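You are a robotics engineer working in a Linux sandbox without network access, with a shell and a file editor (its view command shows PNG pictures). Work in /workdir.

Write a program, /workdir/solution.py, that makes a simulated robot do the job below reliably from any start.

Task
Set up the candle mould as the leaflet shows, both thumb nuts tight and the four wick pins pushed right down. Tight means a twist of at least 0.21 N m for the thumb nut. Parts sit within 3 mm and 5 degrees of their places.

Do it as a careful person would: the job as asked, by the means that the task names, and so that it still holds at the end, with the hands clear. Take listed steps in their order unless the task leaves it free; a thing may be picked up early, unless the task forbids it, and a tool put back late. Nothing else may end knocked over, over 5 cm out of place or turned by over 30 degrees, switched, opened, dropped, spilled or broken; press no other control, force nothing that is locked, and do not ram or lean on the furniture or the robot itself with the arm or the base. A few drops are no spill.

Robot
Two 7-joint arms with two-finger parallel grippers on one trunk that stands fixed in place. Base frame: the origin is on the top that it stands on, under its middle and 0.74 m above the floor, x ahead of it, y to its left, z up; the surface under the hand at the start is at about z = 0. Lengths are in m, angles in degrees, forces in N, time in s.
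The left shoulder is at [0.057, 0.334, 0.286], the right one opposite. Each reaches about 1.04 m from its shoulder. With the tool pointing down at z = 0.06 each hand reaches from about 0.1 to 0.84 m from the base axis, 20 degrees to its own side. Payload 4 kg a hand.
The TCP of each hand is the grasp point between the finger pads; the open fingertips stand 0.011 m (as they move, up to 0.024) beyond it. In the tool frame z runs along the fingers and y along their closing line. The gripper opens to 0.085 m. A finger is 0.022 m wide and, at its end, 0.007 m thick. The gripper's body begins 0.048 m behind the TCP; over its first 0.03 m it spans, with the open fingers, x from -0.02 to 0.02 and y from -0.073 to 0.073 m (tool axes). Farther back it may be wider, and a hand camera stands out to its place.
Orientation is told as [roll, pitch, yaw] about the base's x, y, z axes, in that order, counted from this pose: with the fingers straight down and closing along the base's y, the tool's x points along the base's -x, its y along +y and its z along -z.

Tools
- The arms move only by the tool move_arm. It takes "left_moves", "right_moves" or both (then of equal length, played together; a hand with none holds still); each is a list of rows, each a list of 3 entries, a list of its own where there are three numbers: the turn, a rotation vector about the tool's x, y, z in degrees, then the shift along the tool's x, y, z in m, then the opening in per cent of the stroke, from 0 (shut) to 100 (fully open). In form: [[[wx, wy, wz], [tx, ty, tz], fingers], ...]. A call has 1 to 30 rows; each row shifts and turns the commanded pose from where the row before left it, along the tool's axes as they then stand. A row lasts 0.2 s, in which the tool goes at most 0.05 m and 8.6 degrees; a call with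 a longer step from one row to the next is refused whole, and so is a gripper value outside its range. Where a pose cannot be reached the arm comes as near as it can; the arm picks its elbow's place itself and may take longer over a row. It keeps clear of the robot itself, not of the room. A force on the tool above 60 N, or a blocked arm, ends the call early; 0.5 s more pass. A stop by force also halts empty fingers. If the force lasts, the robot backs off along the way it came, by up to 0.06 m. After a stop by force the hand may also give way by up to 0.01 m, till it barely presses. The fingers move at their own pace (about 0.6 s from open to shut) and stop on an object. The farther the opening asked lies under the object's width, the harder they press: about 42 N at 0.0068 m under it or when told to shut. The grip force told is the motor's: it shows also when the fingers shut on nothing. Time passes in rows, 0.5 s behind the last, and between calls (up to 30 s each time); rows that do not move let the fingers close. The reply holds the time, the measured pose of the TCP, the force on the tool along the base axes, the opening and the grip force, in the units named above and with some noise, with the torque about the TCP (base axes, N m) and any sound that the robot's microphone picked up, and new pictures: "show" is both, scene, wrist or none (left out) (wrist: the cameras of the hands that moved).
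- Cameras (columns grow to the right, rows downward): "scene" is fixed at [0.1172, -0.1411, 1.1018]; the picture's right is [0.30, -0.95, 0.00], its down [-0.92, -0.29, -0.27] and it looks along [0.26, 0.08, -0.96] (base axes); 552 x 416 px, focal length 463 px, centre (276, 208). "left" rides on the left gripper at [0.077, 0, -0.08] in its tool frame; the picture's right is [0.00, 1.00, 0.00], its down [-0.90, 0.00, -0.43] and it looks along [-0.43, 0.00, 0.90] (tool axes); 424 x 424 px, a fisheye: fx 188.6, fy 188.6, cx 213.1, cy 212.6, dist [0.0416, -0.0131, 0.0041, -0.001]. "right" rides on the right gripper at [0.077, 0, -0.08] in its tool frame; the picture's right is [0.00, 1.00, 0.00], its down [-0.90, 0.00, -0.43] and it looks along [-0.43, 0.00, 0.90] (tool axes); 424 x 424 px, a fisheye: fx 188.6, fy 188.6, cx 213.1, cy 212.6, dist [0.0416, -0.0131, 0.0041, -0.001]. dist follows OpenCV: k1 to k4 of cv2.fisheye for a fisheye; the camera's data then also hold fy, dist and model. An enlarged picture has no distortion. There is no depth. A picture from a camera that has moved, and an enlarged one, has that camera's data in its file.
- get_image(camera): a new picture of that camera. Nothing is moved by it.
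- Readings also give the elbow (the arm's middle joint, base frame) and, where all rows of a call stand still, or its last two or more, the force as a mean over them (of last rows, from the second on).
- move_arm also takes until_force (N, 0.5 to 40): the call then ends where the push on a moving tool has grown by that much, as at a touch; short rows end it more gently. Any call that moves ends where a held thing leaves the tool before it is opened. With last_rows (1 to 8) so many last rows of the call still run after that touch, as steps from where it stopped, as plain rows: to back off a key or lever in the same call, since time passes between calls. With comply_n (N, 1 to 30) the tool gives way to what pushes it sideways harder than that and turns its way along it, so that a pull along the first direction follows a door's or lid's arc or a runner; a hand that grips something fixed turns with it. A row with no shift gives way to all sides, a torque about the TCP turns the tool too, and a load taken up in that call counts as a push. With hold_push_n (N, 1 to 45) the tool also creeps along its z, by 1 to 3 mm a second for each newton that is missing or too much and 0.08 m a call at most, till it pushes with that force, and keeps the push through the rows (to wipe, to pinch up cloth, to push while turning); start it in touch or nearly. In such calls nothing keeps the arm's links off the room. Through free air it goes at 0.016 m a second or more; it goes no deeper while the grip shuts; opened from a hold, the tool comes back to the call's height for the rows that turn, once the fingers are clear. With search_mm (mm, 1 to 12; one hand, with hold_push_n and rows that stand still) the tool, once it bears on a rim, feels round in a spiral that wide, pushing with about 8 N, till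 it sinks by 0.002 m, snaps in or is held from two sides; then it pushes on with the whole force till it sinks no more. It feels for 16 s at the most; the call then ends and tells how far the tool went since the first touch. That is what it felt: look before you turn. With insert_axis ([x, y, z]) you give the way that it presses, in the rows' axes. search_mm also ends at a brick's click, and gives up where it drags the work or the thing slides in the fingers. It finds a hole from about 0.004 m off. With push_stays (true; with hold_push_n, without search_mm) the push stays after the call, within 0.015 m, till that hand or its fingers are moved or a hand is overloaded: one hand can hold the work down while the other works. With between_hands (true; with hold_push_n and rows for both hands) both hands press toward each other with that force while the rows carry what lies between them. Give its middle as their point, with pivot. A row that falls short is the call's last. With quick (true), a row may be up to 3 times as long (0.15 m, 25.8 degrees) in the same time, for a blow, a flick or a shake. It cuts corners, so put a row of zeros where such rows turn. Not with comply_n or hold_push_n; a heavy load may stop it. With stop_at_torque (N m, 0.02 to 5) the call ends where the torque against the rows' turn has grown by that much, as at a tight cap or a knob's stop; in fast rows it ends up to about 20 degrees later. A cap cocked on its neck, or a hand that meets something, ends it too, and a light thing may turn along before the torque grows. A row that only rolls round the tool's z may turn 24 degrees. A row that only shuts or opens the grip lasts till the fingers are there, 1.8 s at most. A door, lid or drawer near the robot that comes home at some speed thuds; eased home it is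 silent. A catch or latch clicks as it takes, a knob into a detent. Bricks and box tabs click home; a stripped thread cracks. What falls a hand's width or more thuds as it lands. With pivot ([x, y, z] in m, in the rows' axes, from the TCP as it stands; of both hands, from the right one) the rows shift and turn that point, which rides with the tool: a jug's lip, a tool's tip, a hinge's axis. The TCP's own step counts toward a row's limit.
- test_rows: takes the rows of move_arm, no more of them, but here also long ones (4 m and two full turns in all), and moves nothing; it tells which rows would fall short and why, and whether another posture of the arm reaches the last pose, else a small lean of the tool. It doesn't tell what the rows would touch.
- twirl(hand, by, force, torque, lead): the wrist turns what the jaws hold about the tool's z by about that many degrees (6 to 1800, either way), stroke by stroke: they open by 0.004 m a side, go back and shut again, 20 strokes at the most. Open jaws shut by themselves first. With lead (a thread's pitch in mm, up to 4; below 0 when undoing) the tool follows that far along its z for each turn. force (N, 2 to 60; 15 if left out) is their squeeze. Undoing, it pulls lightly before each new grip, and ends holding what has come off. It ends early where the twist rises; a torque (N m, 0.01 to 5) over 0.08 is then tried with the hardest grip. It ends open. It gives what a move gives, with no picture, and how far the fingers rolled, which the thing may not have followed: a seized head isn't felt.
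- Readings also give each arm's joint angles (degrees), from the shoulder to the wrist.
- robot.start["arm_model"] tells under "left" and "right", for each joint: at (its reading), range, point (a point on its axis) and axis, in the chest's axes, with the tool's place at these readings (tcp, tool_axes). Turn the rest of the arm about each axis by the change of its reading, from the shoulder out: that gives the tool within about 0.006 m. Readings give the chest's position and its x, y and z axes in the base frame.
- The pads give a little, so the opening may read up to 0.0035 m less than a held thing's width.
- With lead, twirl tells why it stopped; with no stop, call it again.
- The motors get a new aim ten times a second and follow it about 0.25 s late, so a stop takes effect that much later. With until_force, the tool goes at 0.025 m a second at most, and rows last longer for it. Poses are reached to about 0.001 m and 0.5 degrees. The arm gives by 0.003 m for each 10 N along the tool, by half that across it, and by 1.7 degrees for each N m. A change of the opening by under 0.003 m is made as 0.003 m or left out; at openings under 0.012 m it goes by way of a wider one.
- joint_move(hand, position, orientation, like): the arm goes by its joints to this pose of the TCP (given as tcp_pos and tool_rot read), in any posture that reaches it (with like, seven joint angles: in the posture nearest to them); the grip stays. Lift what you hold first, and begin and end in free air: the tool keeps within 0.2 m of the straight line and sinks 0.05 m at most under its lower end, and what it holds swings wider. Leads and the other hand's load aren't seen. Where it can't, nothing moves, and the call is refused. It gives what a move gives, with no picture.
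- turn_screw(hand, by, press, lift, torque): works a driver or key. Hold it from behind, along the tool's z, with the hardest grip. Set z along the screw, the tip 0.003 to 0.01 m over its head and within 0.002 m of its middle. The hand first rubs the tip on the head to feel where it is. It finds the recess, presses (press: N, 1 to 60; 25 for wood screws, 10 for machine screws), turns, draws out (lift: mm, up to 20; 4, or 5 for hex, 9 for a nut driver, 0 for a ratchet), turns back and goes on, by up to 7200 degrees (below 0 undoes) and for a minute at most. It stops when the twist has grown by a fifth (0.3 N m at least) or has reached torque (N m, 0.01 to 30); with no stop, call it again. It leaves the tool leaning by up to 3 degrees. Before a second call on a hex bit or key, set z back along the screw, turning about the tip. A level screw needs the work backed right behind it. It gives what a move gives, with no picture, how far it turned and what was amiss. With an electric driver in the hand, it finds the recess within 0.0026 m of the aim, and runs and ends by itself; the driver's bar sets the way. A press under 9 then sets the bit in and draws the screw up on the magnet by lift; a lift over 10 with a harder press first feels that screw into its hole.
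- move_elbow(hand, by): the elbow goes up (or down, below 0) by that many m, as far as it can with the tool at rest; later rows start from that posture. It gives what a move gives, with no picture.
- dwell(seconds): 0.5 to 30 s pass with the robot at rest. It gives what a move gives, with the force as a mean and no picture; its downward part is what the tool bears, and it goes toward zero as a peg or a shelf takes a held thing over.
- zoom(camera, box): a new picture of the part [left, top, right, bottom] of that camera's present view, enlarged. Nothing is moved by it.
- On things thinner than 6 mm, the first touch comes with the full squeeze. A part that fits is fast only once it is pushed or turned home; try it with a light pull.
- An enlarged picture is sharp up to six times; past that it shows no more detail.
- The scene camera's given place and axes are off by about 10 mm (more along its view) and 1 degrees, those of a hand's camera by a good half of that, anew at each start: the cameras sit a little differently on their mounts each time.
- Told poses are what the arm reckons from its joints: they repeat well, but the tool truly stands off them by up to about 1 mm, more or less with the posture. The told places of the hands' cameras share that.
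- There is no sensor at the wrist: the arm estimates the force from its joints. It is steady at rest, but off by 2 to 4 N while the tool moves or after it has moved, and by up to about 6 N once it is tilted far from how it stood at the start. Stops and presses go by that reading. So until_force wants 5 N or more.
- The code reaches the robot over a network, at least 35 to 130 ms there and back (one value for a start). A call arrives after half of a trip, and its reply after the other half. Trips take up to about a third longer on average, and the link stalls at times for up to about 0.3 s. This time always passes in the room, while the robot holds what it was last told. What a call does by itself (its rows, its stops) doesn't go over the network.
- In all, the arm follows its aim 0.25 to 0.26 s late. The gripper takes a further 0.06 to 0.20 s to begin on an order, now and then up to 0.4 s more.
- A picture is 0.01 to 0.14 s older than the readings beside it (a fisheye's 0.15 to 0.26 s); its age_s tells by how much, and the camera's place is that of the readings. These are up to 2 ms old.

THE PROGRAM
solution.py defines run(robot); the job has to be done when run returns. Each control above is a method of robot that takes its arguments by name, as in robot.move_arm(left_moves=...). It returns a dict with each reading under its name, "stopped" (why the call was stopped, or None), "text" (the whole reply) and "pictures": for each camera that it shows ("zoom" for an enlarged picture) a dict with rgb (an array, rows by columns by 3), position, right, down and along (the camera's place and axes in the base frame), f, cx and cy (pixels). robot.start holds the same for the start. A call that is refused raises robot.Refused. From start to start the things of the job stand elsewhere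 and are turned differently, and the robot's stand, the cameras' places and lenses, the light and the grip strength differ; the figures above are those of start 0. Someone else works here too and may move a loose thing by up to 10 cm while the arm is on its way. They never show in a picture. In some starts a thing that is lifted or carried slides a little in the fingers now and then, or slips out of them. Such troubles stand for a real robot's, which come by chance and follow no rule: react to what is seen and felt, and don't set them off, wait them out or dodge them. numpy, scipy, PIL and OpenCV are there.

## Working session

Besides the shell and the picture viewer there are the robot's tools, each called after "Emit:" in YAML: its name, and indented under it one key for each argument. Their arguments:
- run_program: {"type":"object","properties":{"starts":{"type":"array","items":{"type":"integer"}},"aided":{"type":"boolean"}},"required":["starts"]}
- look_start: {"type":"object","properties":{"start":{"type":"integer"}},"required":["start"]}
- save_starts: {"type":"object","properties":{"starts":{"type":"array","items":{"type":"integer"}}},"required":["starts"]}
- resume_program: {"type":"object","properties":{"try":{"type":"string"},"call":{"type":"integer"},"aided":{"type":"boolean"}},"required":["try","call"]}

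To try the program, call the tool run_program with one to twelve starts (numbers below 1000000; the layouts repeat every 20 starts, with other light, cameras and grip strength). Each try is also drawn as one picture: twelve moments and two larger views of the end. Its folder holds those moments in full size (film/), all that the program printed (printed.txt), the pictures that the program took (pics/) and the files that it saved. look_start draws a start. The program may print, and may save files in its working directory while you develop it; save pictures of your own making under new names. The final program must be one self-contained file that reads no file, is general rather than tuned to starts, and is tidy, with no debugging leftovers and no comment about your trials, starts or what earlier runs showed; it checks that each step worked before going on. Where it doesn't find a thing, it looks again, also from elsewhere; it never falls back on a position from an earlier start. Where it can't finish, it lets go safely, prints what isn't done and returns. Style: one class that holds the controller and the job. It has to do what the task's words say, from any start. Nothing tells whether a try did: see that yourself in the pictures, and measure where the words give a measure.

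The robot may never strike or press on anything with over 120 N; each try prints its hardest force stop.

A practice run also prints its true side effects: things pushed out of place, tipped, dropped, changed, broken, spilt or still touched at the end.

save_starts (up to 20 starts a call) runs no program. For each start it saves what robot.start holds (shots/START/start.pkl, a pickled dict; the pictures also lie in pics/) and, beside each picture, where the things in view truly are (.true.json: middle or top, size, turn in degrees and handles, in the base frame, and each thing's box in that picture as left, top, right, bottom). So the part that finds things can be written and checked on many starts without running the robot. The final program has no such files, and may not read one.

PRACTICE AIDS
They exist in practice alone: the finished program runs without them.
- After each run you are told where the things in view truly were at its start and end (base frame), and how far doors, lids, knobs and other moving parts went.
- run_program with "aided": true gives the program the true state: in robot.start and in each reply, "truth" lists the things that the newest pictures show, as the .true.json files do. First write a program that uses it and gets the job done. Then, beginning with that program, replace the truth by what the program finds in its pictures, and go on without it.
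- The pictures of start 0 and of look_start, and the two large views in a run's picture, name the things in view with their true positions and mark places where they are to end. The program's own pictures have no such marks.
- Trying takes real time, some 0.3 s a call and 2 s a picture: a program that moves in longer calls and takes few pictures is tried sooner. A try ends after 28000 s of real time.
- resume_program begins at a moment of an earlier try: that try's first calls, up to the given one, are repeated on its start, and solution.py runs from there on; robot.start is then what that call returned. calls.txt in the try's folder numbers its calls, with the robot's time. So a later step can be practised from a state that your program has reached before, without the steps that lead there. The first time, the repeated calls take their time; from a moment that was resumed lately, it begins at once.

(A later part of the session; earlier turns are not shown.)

Emit:
run_program:
  starts: [20,21,24,29,34,35,36,37,38,39]
  aided: true

```text
start 20: the program ran to its end; ended at 90 s after 68 calls; force stops 0; side effects: none; picture: runs/011_start20/film.png
truly, at the start (base frame, m): mould base middle [0.385, -0.04, 0.083], turned -89.0 degrees; silicone plug middle [0.203, 0.024, 0.013], turned 124.0 degrees; mould tube middle [0.264, 0.1, 0.045], turned 3.0 degrees; wick pin middle [0.441, -0.292, 0.084], turned -90.0 degrees; silicone plug middle [0.2, 0.194, 0.013], turned 34.0 degrees; mould tube middle [0.398, 0.214, 0.045], turned 1.0 degrees; wick pin middle [0.441, -0.331, 0.084], turned -90.0 degrees; silicone plug middle [0.232, 0.36, 0.013], turned 62.0 degrees; mould tube middle [0.573, 0.207, 0.045], turned 45.0 degrees; wick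 pin middle [0.442, -0.37, 0.084], turned -90.0 degrees; silicone plug middle [0.385, 0.374, 0.013], turned -57.0 degrees; mould tube middle [0.302, 0.265, 0.045], turned -175.0 degrees; wick pin middle [0.442, -0.409, 0.084], turned -90.0 degrees; pouring plate middle [0.19, -0.206, 0.007], turned -89.0 degrees; pin guide bar middle [0.475, -0.05, 0.017], turned -90.0 degrees; spacer middle [0.338, -0.231, 0.01], turned 49.0 degrees
truly, at the end (base frame, m): mould base middle [0.385, -0.04, 0.083], turned -89.0 degrees; silicone plug middle [0.203, 0.024, 0.013], turned 124.0 degrees; mould tube middle [0.264, 0.1, 0.045], turned 3.0 degrees; wick pin middle [0.441, -0.292, 0.084], turned -90.0 degrees; silicone plug middle [0.2, 0.194, 0.013], turned 34.0 degrees; mould tube middle [0.398, 0.214, 0.045], turned 1.0 degrees; wick pin middle [0.441, -0.331, 0.084], turned -90.0 degrees; silicone plug middle [0.232, 0.36, 0.013], turned 62.0 degrees; mould tube middle [0.573, 0.207, 0.045], turned 45.0 degrees; silicone plug middle [0.385, 0.374, 0.013], turned -57.0 degrees; mould tube middle [0.302, 0.265, 0.045], turned -175.0 degrees; pouring plate middle [0.19, -0.206, 0.007], turned -89.0 degrees; pin guide bar middle [0.475, -0.05, 0.017], turned -90.0 degrees; spacer middle [0.338, -0.231, 0.01], turned 49.0 degrees; spacer middle [0.303, 0.036, 0.01], turned -52.0 degrees; thumb nut middle [0.276, -0.21, 0.008], turned 12.0 degrees
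      #1 t2/2 move_ l  [0.25, 0.1901, 0.42] [0.2, -10.0, 0.1] F[0.4, 1.6, -0.4] w85.2 g0.1 
      #2 t4/3 move_ r  [0.2494, -0.1901, 0.4199] [0.2, -10.3, 0.0] F[1.0, -0.4, 0.7] w85.2 g0.0 
      #3 t11/10 joint l  [0.2499, 0.19, 0.4198] [0.2, -10.0, 0.1] F[0.6, 0.0, -0.3] w85.2 g0.0 
      #5 t16/14 joint r  [0.2498, -0.1899, 0.4197] [0.2, -10.0, 0.1] F[1.8, 0.7, -0.6] w85.2 g0.0 
      #9 t19/26 move_ l  [0.2499, 0.1899, 0.4197] [0.3, -10.0, 0.1] F[0.7, -0.1, -0.3] w51.2 g0.0 
      #13 t22/30 move_ l  [0.2499, 0.1899, 0.4197] [0.3, -10.0, 0.1] F[0.6, 0.0, -0.3] w85.2 g0.0 
      #16 t23/32 move_ r  [0.2497, -0.19, 0.4198] [-0.2, -10.0, 0.1] F[1.8, 0.6, -1.0] w51.2 g0.1 
      #20 t25/35 move_ r  [0.2497, -0.19, 0.4198] [-0.2, -10.0, 0.1] F[1.8, 0.7, -0.9] w85.2 g0.1 
      #21 t29/37 joint r  [0.4148, -0.4499, 0.4199] [0.2, -0.1, -44.8] F[2.5, -0.6, 0.4] w85.2 g0.0 
      #23 t34/45 joint l  [0.4148, 0.3504, 0.4202] [-0.1, 0.0, 44.9] F[-0.4, -1.5, -0.1] w85.2 g0.0 
      #25 t39/53 joint r  [0.0585, -0.5951, 0.4205] [0.1, -0.2, 179.8] F[0.5, 0.3, -0.1] w85.2 g0.0 
      #27 t46/58 joint l  [0.3853, -0.0406, 0.2599] [0.2, 0.1, 89.8] F[-0.3, -1.0, 0.2] w85.2 g0.0 
      #30 t57/67 joint l  [0.3848, -0.04, 0.2602] [0.0, 0.0, -90.1] F[-0.7, -1.5, 0.5] w85.2 g0.1 
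      #33 t70/78 joint l  [0.0575, 0.5949, 0.4202] [0.1, 0.1, 179.9] F[-0.5, -0.9, 0.3] w85.2 g0.1 
      #35 t78/84 joint r  [0.3845, -0.0397, 0.2599] [0.1, 0.0, -90.1] F[0.3, -1.1, -1.1] w85.2 g0.0 
      #38 t88/94 joint r  [0.3849, -0.0402, 0.2599] [-0.1, -0.1, 90.0] F[2.3, 0.7, -1.2] w85.2 g0.0 




























































done 40

start 21: the program ran to its end; ended at 94 s after 68 calls; force stops 0; side effects: none; picture: runs/011_start21/film.png
truly, at the start (base frame, m): mould base middle [0.387, -0.062, 0.083], turned -88.0 degrees; silicone plug middle [0.383, 0.383, 0.013], turned 94.0 degrees; mould tube middle [0.273, 0.217, 0.045], turned -89.0 degrees; wick pin middle [0.441, -0.292, 0.084], turned -90.0 degrees; silicone plug middle [0.394, 0.318, 0.013], turned -171.0 degrees; mould tube middle [0.387, 0.207, 0.045], turned -31.0 degrees; wick pin middle [0.441, -0.331, 0.084], turned -90.0 degrees; silicone plug middle [0.312, 0.312, 0.013], turned -167.0 degrees; mould tube middle [0.484, 0.234, 0.045], turned 26.0 degrees; wick pin middle [0.442, -0.37, 0.084], turned -90.0 degrees; silicone plug middle [0.052, 0.115, 0.013], turned 81.0 degrees; mould tube middle [0.267, 0.135, 0.045], turned 60.0 degrees; wick pin middle [0.442, -0.409, 0.084], turned -90.0 degrees; pouring plate middle [0.207, -0.092, 0.014], turned -56.0 degrees; pin guide bar middle [0.475, -0.05, 0.017], turned -90.0 degrees; spacer middle [0.387, -0.348, 0.01], turned -136.0 degrees
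truly, at the end (base frame, m): mould base middle [0.387, -0.062, 0.083], turned -88.0 degrees; silicone plug middle [0.383, 0.383, 0.013], turned 94.0 degrees; mould tube middle [0.273, 0.217, 0.045], turned -89.0 degrees; wick pin middle [0.441, -0.292, 0.084], turned -90.0 degrees; silicone plug middle [0.394, 0.318, 0.013], turned -171.0 degrees; mould tube middle [0.387, 0.207, 0.045], turned -31.0 degrees; wick pin middle [0.441, -0.331, 0.084], turned -90.0 degrees; silicone plug middle [0.312, 0.312, 0.013], turned -167.0 degrees; mould tube middle [0.484, 0.234, 0.045], turned 26.0 degrees; wick pin middle [0.442, -0.37, 0.084], turned -90.0 degrees; silicone plug middle [0.052, 0.115, 0.013], turned 81.0 degrees; mould tube middle [0.267, 0.135, 0.045], turned 60.0 degrees; pouring plate middle [0.207, -0.092, 0.014], turned -56.0 degrees; pin guide bar middle [0.475, -0.05, 0.017], turned -90.0 degrees; spacer middle [0.387, -0.348, 0.01], turned -136.0 degrees; spacer middle [0.249, -0.379, 0.01], turned -94.0 degrees
      #1 t2/2 move_ l  [0.2493, 0.1898, 0.42] [-0.1, -10.2, -0.1] F[-0.8, -1.7, -1.3] w85.2 g0.0 
      #2 t4/3 move_ r  [0.2494, -0.1896, 0.4203] [0.0, -10.3, -0.3] F[0.2, 0.8, -0.2] w85.2 g0.0 
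      #3 t6/5 joint l  [0.2497, 0.1899, 0.4199] [0.1, -10.0, -0.2] F[-1.1, -0.8, 0.9] w85.2 g0.0 
      #5 t15/10 joint r  [0.25, -0.1896, 0.4197] [-0.1, -9.9, 0.2] F[-0.3, 2.3, 0.6] w85.2 g0.1 
      #9 t19/22 move_ l  [0.2497, 0.19, 0.42] [0.1, -10.0, -0.2] F[-1.2, -0.8, 0.8] w51.3 g0.1 
      #13 t22/26 move_ l  [0.2497, 0.19, 0.42] [0.1, -10.0, -0.2] F[-1.2, -0.8, 0.8] w85.2 g0.0 
      #16 t24/28 move_ r  [0.2503, -0.1899, 0.4197] [-0.1, -10.0, 0.2] F[-0.4, 1.9, 1.0] w51.3 g0.1 
      #20 t27/32 move_ r  [0.2502, -0.1899, 0.4197] [-0.1, -10.0, 0.2] F[-0.4, 2.0, 1.0] w85.2 g0.0 
      #21 t31/34 joint r  [0.4154, -0.4502, 0.4196] [0.1, 0.0, -45.1] F[-1.6, 2.7, 0.7] w85.2 g0.1 
      #23 t36/42 joint l  [0.4154, 0.3502, 0.4199] [0.2, 0.0, 45.1] F[-2.4, -0.8, 0.7] w85.2 g0.0 
      #25 t42/51 joint r  [0.0569, -0.5942, 0.4205] [0.3, -0.1, 180.0] F[0.9, 0.4, -0.7] w85.2 g0.1 
      #27 t49/57 joint l  [0.387, -0.0623, 0.2604] [-0.1, 0.1, 89.9] F[0.2, -1.1, -0.4] w85.2 g0.2 
      #30 t60/67 joint l  [0.3869, -0.062, 0.2603] [0.1, -0.1, -90.3] F[-0.5, -0.7, -0.4] w85.2 g0.0 
      #33 t74/77 joint l  [0.0615, 0.595, 0.4196] [0.0, 0.1, -180.0] F[0.6, 0.1, -1.2] w85.2 g0.1 
      #35 t81/83 joint r  [0.3867, -0.0617, 0.26] [-0.1, -0.1, -89.9] F[0.8, -0.6, 0.6] w85.2 g0.0 
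      #38 t92/90 joint r  [0.3867, -0.0617, 0.2598] [0.0, 0.2, 90.2] F[0.6, 0.0, -0.5] w85.2 g0.0 




























































done 40

start 24: the program ran to its end; ended at 88 s after 68 calls; force stops 0; side effects: none; picture: runs/011_start24/film.png
truly, at the start (base frame, m): mould base middle [0.275, 0.022, 0.083], turned 81.0 degrees; silicone plug middle [0.322, 0.308, 0.013], turned -167.0 degrees; mould tube middle [0.325, 0.374, 0.045], turned 111.0 degrees; wick pin middle [0.341, -0.242, 0.084], turned -90.0 degrees; silicone plug middle [0.408, 0.228, 0.013], turned -66.0 degrees; mould tube middle [0.166, 0.359, 0.045], turned 122.0 degrees; wick pin middle [0.341, -0.281, 0.084], turned -90.0 degrees; silicone plug middle [0.101, 0.189, 0.013], turned -91.0 degrees; mould tube middle [0.158, 0.216, 0.045], turned 177.0 degrees; wick pin middle [0.342, -0.32, 0.084], turned -90.0 degrees; silicone plug middle [0.251, 0.263, 0.013], turned -130.0 degrees; mould tube middle [0.239, 0.397, 0.045], turned 12.0 degrees; wick pin middle [0.342, -0.359, 0.084], turned -90.0 degrees; pouring plate middle [0.155, 0.0, 0.019], turned -90.0 degrees; pin guide bar middle [0.375, 0.0, 0.017], turned -90.0 degrees; spacer middle [0.427, -0.319, 0.01], turned 13.0 degrees
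truly, at the end (base frame, m): mould base middle [0.275, 0.022, 0.083], turned 81.0 degrees; silicone plug middle [0.322, 0.308, 0.013], turned -167.0 degrees; mould tube middle [0.325, 0.374, 0.045], turned 111.0 degrees; wick pin middle [0.341, -0.242, 0.084], turned -90.0 degrees; silicone plug middle [0.408, 0.228, 0.013], turned -66.0 degrees; mould tube middle [0.166, 0.359, 0.045], turned 122.0 degrees; wick pin middle [0.341, -0.281, 0.084], turned -90.0 degrees; silicone plug middle [0.101, 0.189, 0.013], turned -91.0 degrees; mould tube middle [0.158, 0.216, 0.045], turned 177.0 degrees; wick pin middle [0.342, -0.32, 0.084], turned -90.0 degrees; silicone plug middle [0.251, 0.263, 0.013], turned -130.0 degrees; mould tube middle [0.239, 0.397, 0.045], turned 12.0 degrees; wick pin middle [0.342, -0.359, 0.084], turned -90.0 degrees; pouring plate middle [0.155, 0.0, 0.019], turned -90.0 degrees; pin guide bar middle [0.375, 0.0, 0.017], turned -90.0 degrees; spacer middle [0.427, -0.319, 0.01], turned 13.0 degrees
      #1 t2/1 move_ l  [0.2496, 0.1898, 0.4198] [0.1, -10.2, -0.2] F[3.7, 1.7, -0.9] w85.1 g0.0 
      #2 t4/3 move_ r  [0.2492, -0.1897, 0.42] [-0.1, -10.2, 0.0] F[-0.3, -0.9, -0.6] w85.1 g0.1 
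      #3 t8/6 joint l  [0.2497, 0.1899, 0.4198] [0.1, -10.2, 0.2] F[1.8, 0.4, -0.1] w85.1 g0.1 
      #5 t12/11 joint r  [0.2497, -0.1901, 0.4197] [0.2, -10.1, -0.1] F[-0.5, -0.5, -0.4] w85.1 g0.0 
      #9 t16/24 move_ l  [0.2497, 0.1899, 0.42] [0.1, -10.2, 0.2] F[1.8, 0.4, -0.2] w51.1 g0.1 
      #13 t18/28 move_ l  [0.2497, 0.19, 0.4199] [0.1, -10.2, 0.2] F[1.8, 0.3, -0.3] w85.1 g0.1 
      #16 t20/30 move_ r  [0.2496, -0.1903, 0.42] [0.0, -10.0, -0.1] F[-0.4, -0.6, -0.4] w51.1 g0.0 
      #20 t22/34 move_ r  [0.2496, -0.1903, 0.4199] [0.0, -10.0, -0.1] F[-0.5, -0.7, -0.4] w85.1 g0.0 
      #21 t26/36 joint r  [0.3147, -0.4003, 0.4203] [0.0, 0.1, -45.1] F[-0.4, 1.0, -0.8] w85.1 g0.1 
      #23 t31/44 joint l  [0.315, 0.4005, 0.4195] [0.2, 0.1, 44.8] F[0.0, 0.4, -0.8] w85.1 g0.1 
      #25 t36/52 joint r  [0.0591, -0.5951, 0.4196] [0.0, 0.3, 180.0] F[-0.3, -0.2, -1.4] w85.1 g0.1 
      #27 t44/58 joint l  [0.275, 0.0223, 0.26] [0.1, -0.1, 89.8] F[3.1, -0.1, 1.0] w85.1 g0.0 
      #30 t55/65 joint l  [0.2749, 0.0223, 0.2596] [0.1, 0.1, -90.1] F[1.3, 1.2, -1.1] w85.1 g0.0 
      #33 t68/75 joint l  [0.0641, 0.5865, 0.4195] [0.2, 0.0, 180.0] F[1.3, 0.6, 0.1] w85.1 g0.1 
      #35 t76/82 joint r  [0.2751, 0.022, 0.2595] [0.0, 0.1, -90.0] F[-0.5, 0.1, -0.6] w85.1 g0.1 
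      #38 t87/91 joint r  [0.2752, 0.0217, 0.2595] [0.1, -0.2, 90.1] F[0.6, -0.4, -0.1] w85.1 g0.1 




























































done 40

start 29: the program ran to its end; ended at 77 s after 62 calls; force stops 0; side effects: none; picture: runs/011_start29/film.png
truly, at the start (base frame, m): mould base middle [0.365, 0.34, 0.083], turned -89.0 degrees; silicone plug middle [0.17, 0.42, 0.013], turned 154.0 degrees; mould tube middle [0.22, 0.501, 0.045], turned -88.0 degrees; wick pin middle [0.441, 0.108, 0.084], turned -90.0 degrees; silicone plug middle [0.329, 0.578, 0.013], turned -82.0 degrees; mould tube middle [0.385, 0.706, 0.045], turned -80.0 degrees; wick pin middle [0.441, 0.069, 0.084], turned -90.0 degrees; silicone plug middle [0.44, 0.631, 0.013], turned 6.0 degrees; mould tube middle [0.209, 0.64, 0.045], turned -42.0 degrees; wick pin middle [0.441, 0.03, 0.084], turned -90.0 degrees; silicone plug middle [0.413, 0.544, 0.013], turned -74.0 degrees; mould tube middle [0.566, 0.649, 0.045], turned -166.0 degrees; wick pin middle [0.441, -0.009, 0.084], turned -90.0 degrees; pouring plate middle [0.076, 0.569, 0.007], turned 84.0 degrees; pin guide bar middle [0.474, 0.349, 0.017], turned -89.0 degrees; spacer middle [0.292, 0.016, 0.01], turned -124.0 degrees
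truly, at the end (base frame, m): mould base middle [0.365, 0.34, 0.083], turned -89.0 degrees; silicone plug middle [0.17, 0.42, 0.013], turned 154.0 degrees; mould tube middle [0.22, 0.501, 0.045], turned -88.0 degrees; wick pin middle [0.441, 0.108, 0.084], turned -90.0 degrees; silicone plug middle [0.329, 0.578, 0.013], turned -82.0 degrees; mould tube middle [0.385, 0.706, 0.045], turned -80.0 degrees; wick pin middle [0.441, 0.069, 0.084], turned -90.0 degrees; silicone plug middle [0.44, 0.631, 0.013], turned 6.0 degrees; mould tube middle [0.209, 0.64, 0.045], turned -42.0 degrees; wick pin middle [0.441, 0.03, 0.084], turned -90.0 degrees; silicone plug middle [0.413, 0.544, 0.013], turned -74.0 degrees; mould tube middle [0.566, 0.649, 0.045], turned -166.0 degrees; wick pin middle [0.441, -0.009, 0.084], turned -90.0 degrees; pouring plate middle [0.076, 0.569, 0.007], turned 84.0 degrees; pin guide bar middle [0.474, 0.349, 0.017], turned -89.0 degrees; spacer middle [0.292, 0.016, 0.01], turned -124.0 degrees
      #1 t3/2 move_ l  [0.2502, 0.1895, 0.4192] [0.2, -10.1, -0.2] F[-1.6, 0.8, -1.9] w85.2 g0.1 
      #2 t5/4 move_ r  [0.2497, -0.1901, 0.42] [-0.1, -10.1, 0.1] F[-0.1, 0.8, -1.4] w85.2 g0.0 
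      #3 t22/18 joint l  [0.2503, 0.1897, 0.4198] [0.0, -10.2, 0.2] F[-0.6, 1.4, -1.1] w85.2 g0.1 
      #5 t24/20 joint r  [0.2496, -0.1901, 0.42] [-0.2, -10.0, 0.0] F[0.4, 0.6, -1.1] w85.2 g0.1 
      #9 t27/31 move_ l  [0.2503, 0.1897, 0.4198] [0.0, -10.2, 0.2] F[-0.5, 1.4, -1.1] w51.2 g0.1 
      #13 t29/34 move_ l  [0.2503, 0.1897, 0.4198] [0.0, -10.2, 0.2] F[-0.6, 1.4, -1.1] w85.2 g0.0 
      #16 t30/36 move_ r  [0.2497, -0.19, 0.4199] [-0.2, -10.0, 0.1] F[0.3, 0.6, -1.1] w51.2 g0.1 
      #20 t33/40 move_ r  [0.2497, -0.19, 0.4199] [-0.2, -10.0, 0.1] F[0.3, 0.6, -1.1] w85.2 g0.0 
      #21 t36/42 joint r  [0.4141, -0.0511, 0.4202] [0.0, 0.0, -44.9] F[-1.9, -0.6, -0.1] w85.2 g0.2 
      #23 t41/50 joint l  [0.3401, 0.4977, 0.4198] [-0.1, -0.2, 44.9] F[0.3, 0.7, -1.5] w85.2 g0.0 
      #25 t49/59 joint r  [0.0637, -0.5935, 0.4203] [0.0, 0.3, -179.9] F[0.1, 0.1, 1.4] w85.2 g0.1 
      #27 t54/63 joint l  [0.3647, 0.3403, 0.2594] [0.1, 0.1, 89.9] F[-1.1, 2.0, -0.3] w85.2 g0.1 
      #30 t65/73 joint l  [0.3649, 0.3399, 0.2597] [0.1, 0.1, -90.0] F[-1.5, 1.8, -1.1] w85.2 g0.0 
      #33 t76/82 joint l  [0.0587, 0.595, 0.4198] [0.0, 0.1, 180.0] F[-1.0, 0.6, -2.1] w85.2 g0.1 
fail a pose is out of reach of the right arm
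fail a pose is out of reach of the right arm




























































done 38

start 34: the program ran to its end; ended at 92 s after 68 calls; force stops 0; side effects: none; picture: runs/011_start34/film.png
truly, at the start (base frame, m): mould base middle [0.388, -0.049, 0.083], turned 86.0 degrees; silicone plug middle [0.186, 0.076, 0.013], turned 60.0 degrees; mould tube middle [0.453, 0.255, 0.045], turned -154.0 degrees; wick pin middle [0.441, -0.292, 0.084], turned -90.0 degrees; silicone plug middle [0.151, 0.248, 0.013], turned -56.0 degrees; mould tube middle [0.314, 0.253, 0.045], turned -87.0 degrees; wick pin middle [0.441, -0.331, 0.084], turned -90.0 degrees; silicone plug middle [0.112, 0.014, 0.013], turned -48.0 degrees; mould tube middle [0.455, 0.173, 0.045], turned -64.0 degrees; wick pin middle [0.442, -0.37, 0.084], turned -90.0 degrees; silicone plug middle [0.517, 0.339, 0.013], turned -85.0 degrees; mould tube middle [0.235, 0.356, 0.045], turned 95.0 degrees; wick pin middle [0.442, -0.409, 0.084], turned -90.0 degrees; pouring plate middle [0.255, -0.05, 0.019], turned -90.0 degrees; pin guide bar middle [0.475, -0.05, 0.017], turned -90.0 degrees; spacer middle [0.447, -0.495, 0.01], turned -56.0 degrees
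truly, at the end (base frame, m): mould base middle [0.388, -0.049, 0.083], turned 86.0 degrees; silicone plug middle [0.186, 0.076, 0.013], turned 60.0 degrees; mould tube middle [0.453, 0.255, 0.045], turned -154.0 degrees; wick pin middle [0.441, -0.292, 0.084], turned -90.0 degrees; silicone plug middle [0.151, 0.248, 0.013], turned -56.0 degrees; mould tube middle [0.314, 0.253, 0.045], turned -87.0 degrees; wick pin middle [0.441, -0.331, 0.084], turned -90.0 degrees; silicone plug middle [0.112, 0.014, 0.013], turned -48.0 degrees; mould tube middle [0.455, 0.173, 0.045], turned -64.0 degrees; silicone plug middle [0.517, 0.339, 0.013], turned -85.0 degrees; mould tube middle [0.235, 0.356, 0.045], turned 95.0 degrees; pouring plate middle [0.255, -0.05, 0.019], turned -90.0 degrees; pin guide bar middle [0.475, -0.05, 0.017], turned -90.0 degrees; spacer middle [0.27, -0.389, 0.01], turned -47.0 degrees; thumb nut middle [0.334, -0.266, 0.008], turned 96.0 degrees; thumb nut middle [0.26, -0.246, 0.008], turned -96.0 degrees
      #1 t2/2 move_ l  [0.2499, 0.1906, 0.4203] [-0.2, -10.0, -0.1] F[0.5, 1.6, 0.1] w85.1 g0.0 
      #2 t4/3 move_ r  [0.2491, -0.1904, 0.4201] [0.2, -10.4, -0.3] F[-0.8, 0.5, 1.0] w85.1 g0.0 
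      #3 t6/5 joint l  [0.2495, 0.1904, 0.4197] [-0.1, -9.9, -0.1] F[0.3, 1.2, 0.4] w85.1 g0.0 
      #5 t14/12 joint r  [0.2496, -0.1899, 0.4197] [-0.1, -10.1, 0.0] F[0.3, 1.9, 0.9] w85.1 g0.1 
      #9 t18/23 move_ l  [0.2495, 0.1904, 0.4198] [-0.1, -9.9, -0.1] F[0.4, 1.3, 0.4] w51.3 g0.1 
      #13 t21/27 move_ l  [0.2495, 0.1904, 0.4198] [-0.1, -9.9, -0.1] F[0.4, 1.2, 0.4] w85.1 g0.0 
      #16 t23/29 move_ r  [0.2497, -0.1899, 0.4197] [-0.1, -10.1, 0.0] F[0.3, 1.8, 0.9] w51.3 g0.1 
      #20 t26/33 move_ r  [0.2497, -0.1898, 0.4206] [-0.1, -10.1, 0.0] F[0.2, 1.8, 0.9] w85.1 g0.0 
      #21 t29/35 joint r  [0.4151, -0.4496, 0.4199] [0.2, -0.1, -45.0] F[1.2, 2.5, 0.7] w85.1 g0.0 
      #23 t34/43 joint l  [0.4152, 0.3501, 0.4198] [-0.1, 0.0, 45.0] F[0.9, -0.1, 0.2] w85.1 g0.0 
      #25 t40/50 joint r  [0.0567, -0.5944, 0.4199] [0.2, 0.2, -179.9] F[0.9, 0.8, 0.5] w85.1 g0.0 
      #27 t47/55 joint l  [0.3877, -0.0491, 0.2602] [0.0, 0.1, 89.7] F[2.3, -0.7, 0.7] w85.1 g0.0 
      #30 t58/63 joint l  [0.3877, -0.0491, 0.2597] [0.2, 0.0, -90.0] F[0.9, 1.4, -0.5] w85.1 g0.1 
      #33 t72/74 joint l  [0.0614, 0.5947, 0.4196] [0.0, 0.2, -179.8] F[1.0, -0.8, -0.5] w85.1 g0.2 
      #35 t79/79 joint r  [0.3879, -0.0484, 0.2596] [-0.1, -0.4, -90.0] F[-0.9, 0.5, 1.6] w85.1 g0.0 
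      #38 t90/87 joint r  [0.3883, -0.0488, 0.2596] [-0.1, -0.1, 89.8] F[-0.2, 1.5, 1.9] w85.1 g0.0 




























































done 40

start 35: the program ran to its end; ended at 99 s after 68 calls; force stops 0; side effects: none; picture: runs/011_start35/film.png
truly, at the start (base frame, m): mould base middle [0.353, 0.11, 0.083], turned 93.0 degrees; silicone plug middle [0.145, 0.08, 0.013], turned 87.0 degrees; mould tube middle [0.494, 0.46, 0.045], turned -80.0 degrees; wick pin middle [0.441, -0.092, 0.084], turned -90.0 degrees; silicone plug middle [0.086, 0.249, 0.013], turned -81.0 degrees; mould tube middle [0.328, 0.308, 0.045], turned 179.0 degrees; wick pin middle [0.441, -0.131, 0.084], turned -90.0 degrees; silicone plug middle [0.35, 0.388, 0.013], turned -161.0 degrees; mould tube middle [0.346, 0.56, 0.045], turned -157.0 degrees; wick pin middle [0.441, -0.17, 0.084], turned -90.0 degrees; silicone plug middle [0.449, 0.347, 0.013], turned 34.0 degrees; mould tube middle [0.292, 0.463, 0.045], turned 144.0 degrees; wick pin middle [0.441, -0.209, 0.084], turned -90.0 degrees; pouring plate middle [0.255, 0.15, 0.019], turned -90.0 degrees; pin guide bar middle [0.475, 0.15, 0.017], turned -90.0 degrees; spacer middle [0.64, -0.066, 0.01], turned -68.0 degrees
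truly, at the end (base frame, m): mould base middle [0.353, 0.11, 0.083], turned 93.0 degrees; silicone plug middle [0.145, 0.08, 0.013], turned 87.0 degrees; mould tube middle [0.494, 0.46, 0.045], turned -80.0 degrees; wick pin middle [0.441, -0.092, 0.084], turned -90.0 degrees; silicone plug middle [0.086, 0.249, 0.013], turned -81.0 degrees; mould tube middle [0.328, 0.308, 0.045], turned 179.0 degrees; wick pin middle [0.441, -0.131, 0.084], turned -90.0 degrees; silicone plug middle [0.35, 0.388, 0.013], turned -161.0 degrees; mould tube middle [0.346, 0.56, 0.045], turned -157.0 degrees; wick pin middle [0.441, -0.17, 0.084], turned -90.0 degrees; silicone plug middle [0.449, 0.347, 0.013], turned 34.0 degrees; mould tube middle [0.292, 0.463, 0.045], turned 144.0 degrees; wick pin middle [0.441, -0.209, 0.084], turned -90.0 degrees; pouring plate middle [0.255, 0.15, 0.019], turned -90.0 degrees; pin guide bar middle [0.475, 0.15, 0.017], turned -90.0 degrees; spacer middle [0.64, -0.066, 0.01], turned -68.0 degrees
      #1 t4/3 move_ l  [0.2494, 0.1891, 0.4192] [0.0, -10.1, 0.2] F[-0.9, -0.4, -0.1] w85.3 g0.0 
      #2 t6/4 move_ r  [0.249, -0.1905, 0.4187] [0.1, -10.3, 0.2] F[0.9, 0.9, 1.0] w85.3 g0.1 
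      #3 t21/14 joint l  [0.2502, 0.1903, 0.42] [0.0, -10.1, -0.2] F[-0.1, -0.6, -0.9] w85.3 g0.0 
      #5 t23/16 joint r  [0.2498, -0.19, 0.4201] [-0.1, -10.1, 0.2] F[-0.5, 0.2, 1.4] w85.3 g0.0 
      #9 t26/26 move_ l  [0.2503, 0.1903, 0.42] [0.0, -10.1, -0.1] F[-0.2, -0.6, -1.1] w51.2 g0.2 
      #13 t29/29 move_ l  [0.2503, 0.1903, 0.42] [0.0, -10.1, -0.1] F[-0.2, -0.6, -1.0] w85.3 g0.0 
      #16 t30/32 move_ r  [0.2497, -0.19, 0.4199] [-0.1, -10.1, 0.2] F[-0.6, 0.3, 1.4] w51.2 g0.2 
      #20 t33/35 move_ r  [0.2497, -0.19, 0.4199] [-0.1, -10.1, 0.2] F[-0.6, 0.3, 1.5] w85.3 g0.1 
      #21 t35/37 joint r  [0.4155, -0.2505, 0.4198] [-0.1, -0.1, -45.1] F[-1.1, -0.8, 0.8] w85.3 g0.1 
      #23 t41/44 joint l  [0.4146, 0.5501, 0.4198] [-0.1, 0.0, 45.0] F[-0.8, -1.0, -2.0] w85.3 g0.2 
      #25 t48/52 joint r  [0.0641, -0.5937, 0.4198] [0.1, 0.1, -179.7] F[0.8, -1.0, 0.2] w85.3 g0.1 
      #27 t55/57 joint l  [0.3528, 0.1102, 0.2595] [0.1, -0.1, 89.7] F[-0.6, -1.5, 0.3] w85.3 g0.1 
      #30 t66/67 joint l  [0.353, 0.1102, 0.2597] [0.0, -0.1, -90.3] F[-0.6, -1.3, -0.9] w85.3 g0.0 
      #33 t79/77 joint l  [0.0617, 0.595, 0.4201] [-0.2, 0.2, -179.7] F[0.4, -0.6, -0.8] w85.3 g0.1 
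      #35 t87/83 joint r  [0.3528, 0.1103, 0.2598] [-0.1, -0.1, -90.1] F[1.5, -1.4, 2.3] w85.3 g0.1 
      #38 t98/91 joint r  [0.3533, 0.11, 0.2599] [-0.2, -0.1, 90.3] F[-0.7, 0.5, 0.2] w85.3 g0.1 




























































done 40

start 36: the program ran to its end; ended at 87 s after 68 calls; force stops 0; side effects: none; picture: runs/011_start36/film.png
truly, at the start (base frame, m): mould base middle [0.349, 0.069, 0.083], turned -87.0 degrees; silicone plug middle [0.271, 0.364, 0.013], turned 123.0 degrees; mould tube middle [0.368, 0.311, 0.045], turned -41.0 degrees; wick pin middle [0.441, -0.192, 0.084], turned -90.0 degrees; silicone plug middle [0.634, 0.285, 0.013], turned -22.0 degrees; mould tube middle [0.068, 0.222, 0.045], turned 117.0 degrees; wick pin middle [0.441, -0.231, 0.084], turned -90.0 degrees; silicone plug middle [0.163, 0.035, 0.013], turned -146.0 degrees; mould tube middle [0.231, 0.271, 0.045], turned 102.0 degrees; wick pin middle [0.441, -0.27, 0.084], turned -90.0 degrees; silicone plug middle [0.177, 0.193, 0.013], turned -39.0 degrees; mould tube middle [0.492, 0.293, 0.045], turned 177.0 degrees; wick pin middle [0.441, -0.309, 0.084], turned -90.0 degrees; pouring plate middle [0.255, 0.05, 0.019], turned -90.0 degrees; pin guide bar middle [0.464, 0.054, 0.017], turned -85.0 degrees; spacer middle [0.431, -0.424, 0.01], turned -117.0 degrees
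truly, at the end (base frame, m): mould base middle [0.349, 0.069, 0.083], turned -87.0 degrees; silicone plug middle [0.271, 0.364, 0.013], turned 123.0 degrees; mould tube middle [0.368, 0.311, 0.045], turned -41.0 degrees; wick pin middle [0.441, -0.192, 0.084], turned -90.0 degrees; silicone plug middle [0.634, 0.285, 0.013], turned -22.0 degrees; mould tube middle [0.068, 0.222, 0.045], turned 117.0 degrees; wick pin middle [0.441, -0.231, 0.084], turned -90.0 degrees; silicone plug middle [0.163, 0.035, 0.013], turned -146.0 degrees; mould tube middle [0.231, 0.271, 0.045], turned 102.0 degrees; wick pin middle [0.441, -0.27, 0.084], turned -90.0 degrees; silicone plug middle [0.177, 0.193, 0.013], turned -39.0 degrees; mould tube middle [0.492, 0.293, 0.045], turned 177.0 degrees; wick pin middle [0.441, -0.309, 0.084], turned -90.0 degrees; pouring plate middle [0.255, 0.05, 0.019], turned -90.0 degrees; pin guide bar middle [0.464, 0.054, 0.017], turned -85.0 degrees; thumb nut middle [0.386, -0.195, 0.008], turned 46.0 degrees
      #1 t2/2 move_ l  [0.2491, 0.1895, 0.4195] [0.1, -10.0, -0.2] F[-0.9, -0.2, 0.6] w85.3 g0.1 
      #2 t3/3 move_ r  [0.2497, -0.1898, 0.4201] [0.3, -10.1, 0.1] F[-0.4, -2.4, 0.7] w85.3 g0.0 
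      #3 t7/6 joint l  [0.2501, 0.1904, 0.42] [0.0, -10.0, -0.1] F[0.3, -0.4, 0.4] w85.3 g0.0 
      #5 t12/11 joint r  [0.2501, -0.1899, 0.4198] [0.2, -9.9, -0.1] F[-0.4, -0.8, 1.0] w85.3 g0.0 
      #9 t15/21 move_ l  [0.25, 0.1904, 0.4201] [-0.1, -10.1, -0.1] F[0.3, -0.3, 0.3] w51.2 g0.0 
      #13 t18/24 move_ l  [0.25, 0.1904, 0.4201] [-0.1, -10.1, -0.1] F[0.2, -0.5, 0.6] w85.3 g0.1 
      #16 t19/26 move_ r  [0.2501, -0.1899, 0.42] [0.2, -9.9, -0.2] F[-0.4, -0.7, 1.1] w51.2 g0.0 
      #20 t22/30 move_ r  [0.2501, -0.19, 0.4199] [0.2, -9.9, -0.2] F[-0.6, -0.9, 1.3] w85.3 g0.1 
      #21 t24/33 joint r  [0.4043, -0.3464, 0.4197] [-0.1, 0.1, -44.9] F[-0.6, -0.6, 0.2] w85.3 g0.1 
      #23 t30/41 joint l  [0.4037, 0.4547, 0.4195] [-0.1, 0.1, 45.2] F[0.0, 1.0, 0.4] w85.3 g0.0 
      #25 t36/50 joint r  [0.0569, -0.5948, 0.4199] [0.1, 0.0, -179.9] F[0.9, -0.7, 0.2] w85.3 g0.0 
      #27 t43/54 joint l  [0.3489, 0.0691, 0.2597] [0.1, 0.2, 89.9] F[-1.3, 0.2, -0.5] w85.3 g0.1 
      #30 t54/62 joint l  [0.3485, 0.0694, 0.2599] [0.0, -0.1, -90.1] F[-0.2, -0.4, 0.9] w85.3 g0.0 
      #33 t67/71 joint l  [0.0593, 0.5957, 0.4197] [0.0, 0.1, -179.9] F[-0.4, -0.8, -0.4] w85.3 g0.1 
      #35 t75/77 joint r  [0.3491, 0.0695, 0.2602] [-0.1, -0.1, -90.2] F[0.2, -1.2, 0.6] w85.3 g0.1 
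      #38 t86/85 joint r  [0.3489, 0.0689, 0.2594] [-0.2, 0.1, 90.2] F[0.1, -0.4, -1.4] w85.3 g0.1 




























































done 40

start 37: the program ran to its end; ended at 93 s after 68 calls; force stops 0; side effects: none; picture: runs/011_start37/film.png
truly, at the start (base frame, m): mould base middle [0.273, 0.011, 0.083], turned -84.0 degrees; silicone plug middle [0.057, 0.126, 0.013], turned 16.0 degrees; mould tube middle [0.155, 0.365, 0.045], turned -171.0 degrees; wick pin middle [0.341, -0.242, 0.084], turned -90.0 degrees; silicone plug middle [0.158, 0.228, 0.013], turned -108.0 degrees; mould tube middle [0.076, -0.052, 0.045], turned 103.0 degrees; wick pin middle [0.341, -0.281, 0.084], turned -90.0 degrees; silicone plug middle [0.533, 0.259, 0.013], turned -130.0 degrees; mould tube middle [0.382, 0.264, 0.045], turned 116.0 degrees; wick pin middle [0.342, -0.32, 0.084], turned -90.0 degrees; silicone plug middle [0.294, 0.315, 0.013], turned -66.0 degrees; mould tube middle [0.344, 0.383, 0.045], turned -25.0 degrees; wick pin middle [0.342, -0.359, 0.084], turned -90.0 degrees; pouring plate middle [0.155, 0.0, 0.019], turned -90.0 degrees; pin guide bar middle [0.375, 0.0, 0.017], turned -90.0 degrees; spacer middle [0.23, -0.443, 0.01], turned -97.0 degrees
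truly, at the end (base frame, m): mould base middle [0.273, 0.011, 0.083], turned -84.0 degrees; silicone plug middle [0.057, 0.126, 0.013], turned 16.0 degrees; mould tube middle [0.155, 0.365, 0.045], turned -171.0 degrees; wick pin middle [0.341, -0.242, 0.084], turned -90.0 degrees; silicone plug middle [0.158, 0.228, 0.013], turned -108.0 degrees; mould tube middle [0.076, -0.052, 0.045], turned 103.0 degrees; wick pin middle [0.341, -0.281, 0.084], turned -90.0 degrees; silicone plug middle [0.533, 0.259, 0.013], turned -130.0 degrees; mould tube middle [0.382, 0.264, 0.045], turned 116.0 degrees; wick pin middle [0.342, -0.32, 0.084], turned -90.0 degrees; silicone plug middle [0.294, 0.315, 0.013], turned -66.0 degrees; mould tube middle [0.344, 0.383, 0.045], turned -25.0 degrees; wick pin middle [0.342, -0.359, 0.084], turned -90.0 degrees; pouring plate middle [0.155, 0.0, 0.019], turned -90.0 degrees; pin guide bar middle [0.375, 0.0, 0.017], turned -90.0 degrees; spacer middle [0.456, -0.36, 0.01], turned 171.0 degrees
      #1 t2/1 move_ l  [0.2501, 0.1889, 0.4199] [-0.2, -10.1, 0.0] F[0.4, 1.6, 0.1] w85.3 g0.0 
      #2 t4/3 move_ r  [0.2497, -0.1903, 0.4202] [-0.2, -10.3, -0.1] F[1.8, -0.7, -1.2] w85.3 g0.1 
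      #3 t8/6 joint l  [0.2505, 0.1898, 0.4199] [-0.1, -10.1, 0.0] F[-0.2, 2.1, -1.2] w85.3 g0.0 
      #5 t16/11 joint r  [0.2504, -0.1897, 0.4198] [-0.3, -10.1, -0.1] F[-1.5, -0.9, -1.0] w85.3 g0.0 
      #9 t19/22 move_ l  [0.2503, 0.1899, 0.4199] [-0.2, -10.1, 0.0] F[-0.2, 2.1, -1.2] w51.3 g0.1 
      #13 t22/26 move_ l  [0.2503, 0.1899, 0.4199] [-0.2, -10.1, 0.0] F[-0.1, 2.1, -1.2] w85.3 g0.0 
      #16 t24/28 move_ r  [0.2503, -0.1898, 0.4197] [0.0, -10.0, -0.1] F[-2.1, 0.9, 0.6] w51.3 g0.0 
      #20 t26/31 move_ r  [0.2503, -0.1898, 0.4196] [0.0, -10.0, -0.1] F[-2.1, 0.9, 0.5] w85.3 g0.0 
      #21 t30/34 joint r  [0.3155, -0.4004, 0.42] [0.1, -0.2, -44.9] F[-0.7, 0.1, -0.9] w85.3 g0.1 
      #23 t35/41 joint l  [0.3153, 0.4001, 0.4202] [-0.1, -0.1, 45.0] F[-1.0, 0.5, 0.3] w85.3 g0.0 
      #25 t40/50 joint r  [0.0574, -0.5947, 0.4194] [-0.2, 0.1, -179.8] F[0.2, -1.4, -0.5] w85.3 g0.0 
      #27 t48/57 joint l  [0.2731, 0.0115, 0.2596] [-0.2, -0.2, 89.7] F[1.7, 0.8, 0.1] w85.3 g0.1 
      #30 t59/65 joint l  [0.2728, 0.011, 0.2595] [0.1, -0.2, -90.1] F[-0.9, 2.2, -2.0] w85.3 g0.1 
      #33 t73/76 joint l  [0.0593, 0.5954, 0.4198] [0.2, -0.1, 179.8] F[0.1, 2.1, -1.9] w85.3 g0.0 
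      #35 t81/82 joint r  [0.2732, 0.011, 0.2595] [-0.2, 0.0, -89.9] F[-0.5, -1.9, 0.3] w85.3 g0.1 
      #38 t92/91 joint r  [0.2729, 0.0109, 0.2596] [0.0, -0.1, 90.1] F[1.1, -1.3, 0.8] w85.3 g0.1 




























































done 40

start 38: the program ran to its end; ended at 91 s after 68 calls; force stops 0; side effects: none; picture: runs/011_start38/film.png
truly, at the start (base frame, m): mould base middle [0.354, 0.058, 0.083], turned -89.0 degrees; silicone plug middle [0.151, 0.284, 0.013], turned -141.0 degrees; mould tube middle [0.161, 0.411, 0.045], turned 85.0 degrees; wick pin middle [0.441, -0.142, 0.084], turned -90.0 degrees; silicone plug middle [0.341, 0.388, 0.013], turned -57.0 degrees; mould tube middle [0.466, 0.347, 0.045], turned -169.0 degrees; wick pin middle [0.441, -0.181, 0.084], turned -90.0 degrees; silicone plug middle [0.157, 0.008, 0.013], turned 78.0 degrees; mould tube middle [0.414, 0.431, 0.045], turned 74.0 degrees; wick pin middle [0.441, -0.22, 0.084], turned -90.0 degrees; silicone plug middle [0.532, 0.364, 0.013], turned -125.0 degrees; mould tube middle [0.255, 0.338, 0.045], turned -156.0 degrees; wick pin middle [0.441, -0.259, 0.084], turned -90.0 degrees; pouring plate middle [0.255, 0.1, 0.019], turned -90.0 degrees; pin guide bar middle [0.475, 0.1, 0.017], turned -90.0 degrees; spacer middle [0.538, -0.179, 0.01], turned 147.0 degrees
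truly, at the end (base frame, m): mould base middle [0.354, 0.058, 0.083], turned -89.0 degrees; silicone plug middle [0.151, 0.284, 0.013], turned -141.0 degrees; mould tube middle [0.161, 0.411, 0.045], turned 85.0 degrees; wick pin middle [0.441, -0.142, 0.084], turned -90.0 degrees; silicone plug middle [0.341, 0.388, 0.013], turned -57.0 degrees; mould tube middle [0.466, 0.347, 0.045], turned -169.0 degrees; wick pin middle [0.441, -0.181, 0.084], turned -90.0 degrees; silicone plug middle [0.157, 0.008, 0.013], turned 78.0 degrees; mould tube middle [0.414, 0.431, 0.045], turned 74.0 degrees; wick pin middle [0.441, -0.22, 0.084], turned -90.0 degrees; silicone plug middle [0.532, 0.364, 0.013], turned -125.0 degrees; mould tube middle [0.255, 0.338, 0.045], turned -156.0 degrees; wick pin middle [0.441, -0.259, 0.084], turned -90.0 degrees; pouring plate middle [0.255, 0.1, 0.019], turned -90.0 degrees; pin guide bar middle [0.475, 0.1, 0.017], turned -90.0 degrees; spacer middle [0.538, -0.179, 0.01], turned 147.0 degrees
      #1 t2/2 move_ l  [0.2496, 0.1901, 0.4196] [0.1, -10.1, -0.1] F[0.7, -0.3, -0.5] w85.2 g0.0 
      #2 t4/4 move_ r  [0.2491, -0.1906, 0.4201] [0.3, -10.2, 0.1] F[0.4, 0.3, -0.8] w85.2 g0.1 
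      #3 t11/10 joint l  [0.2499, 0.1902, 0.4199] [0.1, -9.8, 0.1] F[-1.0, -2.4, -1.3] w85.2 g0.0 
      #5 t15/13 joint r  [0.2501, -0.1897, 0.4201] [0.3, -10.0, 0.1] F[-0.6, -0.2, -0.8] w85.2 g0.0 
      #9 t19/23 move_ l  [0.2499, 0.1901, 0.4198] [0.1, -9.8, 0.1] F[-1.0, -2.5, -1.3] w51.2 g0.0 
      #13 t21/27 move_ l  [0.2499, 0.1901, 0.4198] [0.1, -9.8, 0.1] F[-1.0, -2.4, -1.3] w85.2 g0.0 
      #16 t22/29 move_ r  [0.25, -0.19, 0.4202] [-0.1, -9.9, 0.2] F[-0.4, 0.1, -1.0] w51.2 g0.0 
      #20 t25/32 move_ r  [0.25, -0.19, 0.4201] [-0.1, -9.9, 0.2] F[-0.4, 0.1, -1.0] w85.2 g0.1 
      #21 t28/34 joint r  [0.4154, -0.3004, 0.4196] [-0.1, 0.1, -45.0] F[-1.3, 1.1, -1.3] w85.2 g0.1 
      #23 t33/41 joint l  [0.415, 0.5001, 0.4198] [-0.1, 0.1, 45.0] F[-1.1, -1.7, 0.3] w85.2 g0.0 
      #25 t40/49 joint r  [0.0601, -0.5959, 0.4202] [0.0, -0.1, 180.0] F[-0.2, -0.1, -1.3] w85.2 g0.0 
      #27 t47/55 joint l  [0.3544, 0.0579, 0.2598] [0.2, -0.1, 89.9] F[0.6, -0.2, 1.3] w85.2 g0.0 
      #30 t58/63 joint l  [0.3541, 0.058, 0.2598] [0.1, -0.2, -90.0] F[-0.5, -2.1, -0.2] w85.2 g0.1 
      #33 t71/74 joint l  [0.056, 0.5936, 0.4199] [0.0, 0.2, 179.9] F[-0.1, -0.8, 0.9] w85.2 g0.2 
      #35 t79/80 joint r  [0.3541, 0.0587, 0.2598] [0.0, -0.1, -90.0] F[0.2, -0.8, -1.0] w85.2 g0.0 
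      #38 t90/88 joint r  [0.354, 0.058, 0.26] [-0.1, 0.0, 90.3] F[-1.1, 0.1, -0.7] w85.2 g0.1 




























































done 40

start 39: the program ran to its end; ended at 41 s after 57 calls; force stops 0; side effects: none; picture: runs/011_start39/film.png
truly, at the start (base frame, m): mould base middle [0.346, -0.078, 0.083], turned 141.0 degrees; silicone plug middle [0.197, -0.237, 0.013], turned 18.0 degrees; mould tube middle [0.106, -0.01, 0.045], turned 162.0 degrees; wick pin middle [0.589, -0.248, 0.084], turned -45.0 degrees; silicone plug middle [0.342, 0.249, 0.013], turned -27.0 degrees; mould tube middle [0.179, 0.08, 0.045], turned 34.0 degrees; wick pin middle [0.617, -0.276, 0.084], turned -45.0 degrees; silicone plug middle [0.161, -0.069, 0.013], turned 70.0 degrees; mould tube middle [0.21, 0.145, 0.045], turned 139.0 degrees; wick pin middle [0.644, -0.303, 0.084], turned -45.0 degrees; silicone plug middle [0.126, -0.139, 0.013], turned -43.0 degrees; mould tube middle [0.01, 0.101, 0.045], turned 39.0 degrees; wick pin middle [0.672, -0.331, 0.084], turned -45.0 degrees; pouring plate middle [0.3, -0.427, 0.007], turned -62.0 degrees; pin guide bar middle [0.442, -0.053, 0.017], turned -45.0 degrees; spacer middle [0.497, -0.261, 0.01], turned -179.0 degrees
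truly, at the end (base frame, m): mould base middle [0.346, -0.078, 0.083], turned 141.0 degrees; silicone plug middle [0.197, -0.237, 0.013], turned 18.0 degrees; mould tube middle [0.106, -0.01, 0.045], turned 162.0 degrees; wick pin middle [0.589, -0.248, 0.084], turned -45.0 degrees; silicone plug middle [0.342, 0.249, 0.013], turned -27.0 degrees; mould tube middle [0.179, 0.08, 0.045], turned 34.0 degrees; wick pin middle [0.617, -0.276, 0.084], turned -45.0 degrees; silicone plug middle [0.161, -0.069, 0.013], turned 70.0 degrees; mould tube middle [0.21, 0.145, 0.045], turned 139.0 degrees; wick pin middle [0.644, -0.303, 0.084], turned -45.0 degrees; silicone plug middle [0.126, -0.139, 0.013], turned -43.0 degrees; mould tube middle [0.01, 0.101, 0.045], turned 39.0 degrees; wick pin middle [0.672, -0.331, 0.084], turned -45.0 degrees; pouring plate middle [0.3, -0.427, 0.007], turned -62.0 degrees; pin guide bar middle [0.442, -0.053, 0.017], turned -45.0 degrees; spacer middle [0.497, -0.261, 0.01], turned -179.0 degrees
      #1 t2/1 move_ l  [0.2501, 0.191, 0.4196] [-0.2, -10.0, 0.0] F[1.6, 0.9, -0.5] w85.3 g0.0 
      #2 t4/3 move_ r  [0.2491, -0.1903, 0.4201] [0.1, -10.3, -0.1] F[-1.0, 0.3, -0.2] w85.3 g0.1 
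      #3 t6/6 joint l  [0.2498, 0.1903, 0.42] [-0.1, -9.8, -0.1] F[0.8, -1.5, 0.8] w85.3 g0.0 
      #5 t10/11 joint r  [0.2502, -0.1894, 0.42] [-0.1, -9.9, 0.0] F[-1.9, 0.8, 0.2] w85.3 g0.1 
      #9 t13/23 move_ l  [0.2499, 0.1904, 0.4201] [-0.1, -9.9, -0.1] F[0.7, -1.5, 0.8] w51.1 g0.1 
      #13 t16/28 move_ l  [0.2499, 0.1904, 0.4201] [-0.1, -9.9, -0.1] F[0.6, -1.5, 0.8] w85.3 g0.1 
      #16 t17/30 move_ r  [0.2503, -0.1895, 0.42] [-0.1, -9.9, -0.1] F[-1.8, 0.7, 0.1] w51.1 g0.1 
      #20 t20/33 move_ r  [0.2503, -0.1895, 0.42] [-0.1, -9.9, -0.1] F[-1.8, 0.7, 0.0] w85.3 g0.0 
      #21 t22/35 joint r  [0.3799, -0.2468, 0.4201] [0.0, 0.0, 0.0] F[-1.0, -0.7, 0.2] w85.3 g0.0 
      #23 t30/45 joint l  [0.1168, 0.1872, 0.4199] [0.0, 0.1, 90.1] F[2.6, -1.2, -1.4] w85.3 g0.2 
      #25 t36/53 joint r  [0.242, -0.519, 0.4195] [0.0, 0.0, -135.1] F[0.0, 0.0, -1.7] w85.3 g0.0 
      #27 t40/57 joint l  [0.3461, -0.0785, 0.2598] [0.0, 0.1, 134.9] F[-0.3, 0.8, -1.4] w85.3 g0.0 
fail a pose is out of reach of the left arm
fail there is no free way for the left arm
fail there is no free way for the left arm




























































done 37
```

```bash
cd /workdir
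cat > dev/sv.py <<'E'
import pickle,sys,cv2,numpy as np,glob
ims=[]
for r in sorted(glob.glob('runs/011*'))+['runs/010_start13','runs/010_start7']:
    d,st=pickle.load(open(r+'/survey.pkl','rb'))
    im=[x['pic']['rgb'] for x in d if x['tag']=='nearfull'][1][:260].copy()
    cv2.putText(im,r[-2:],(2,20),0,.7,(255,255,0),2); ims.append(im)
cv2.imwrite('v/a.png',np.vstack([np.hstack(ims[k:k+3]) for k in range(0,12,3)])[:,:,::-1])
E
python dev/sv.py
```

```text
(no output)
```

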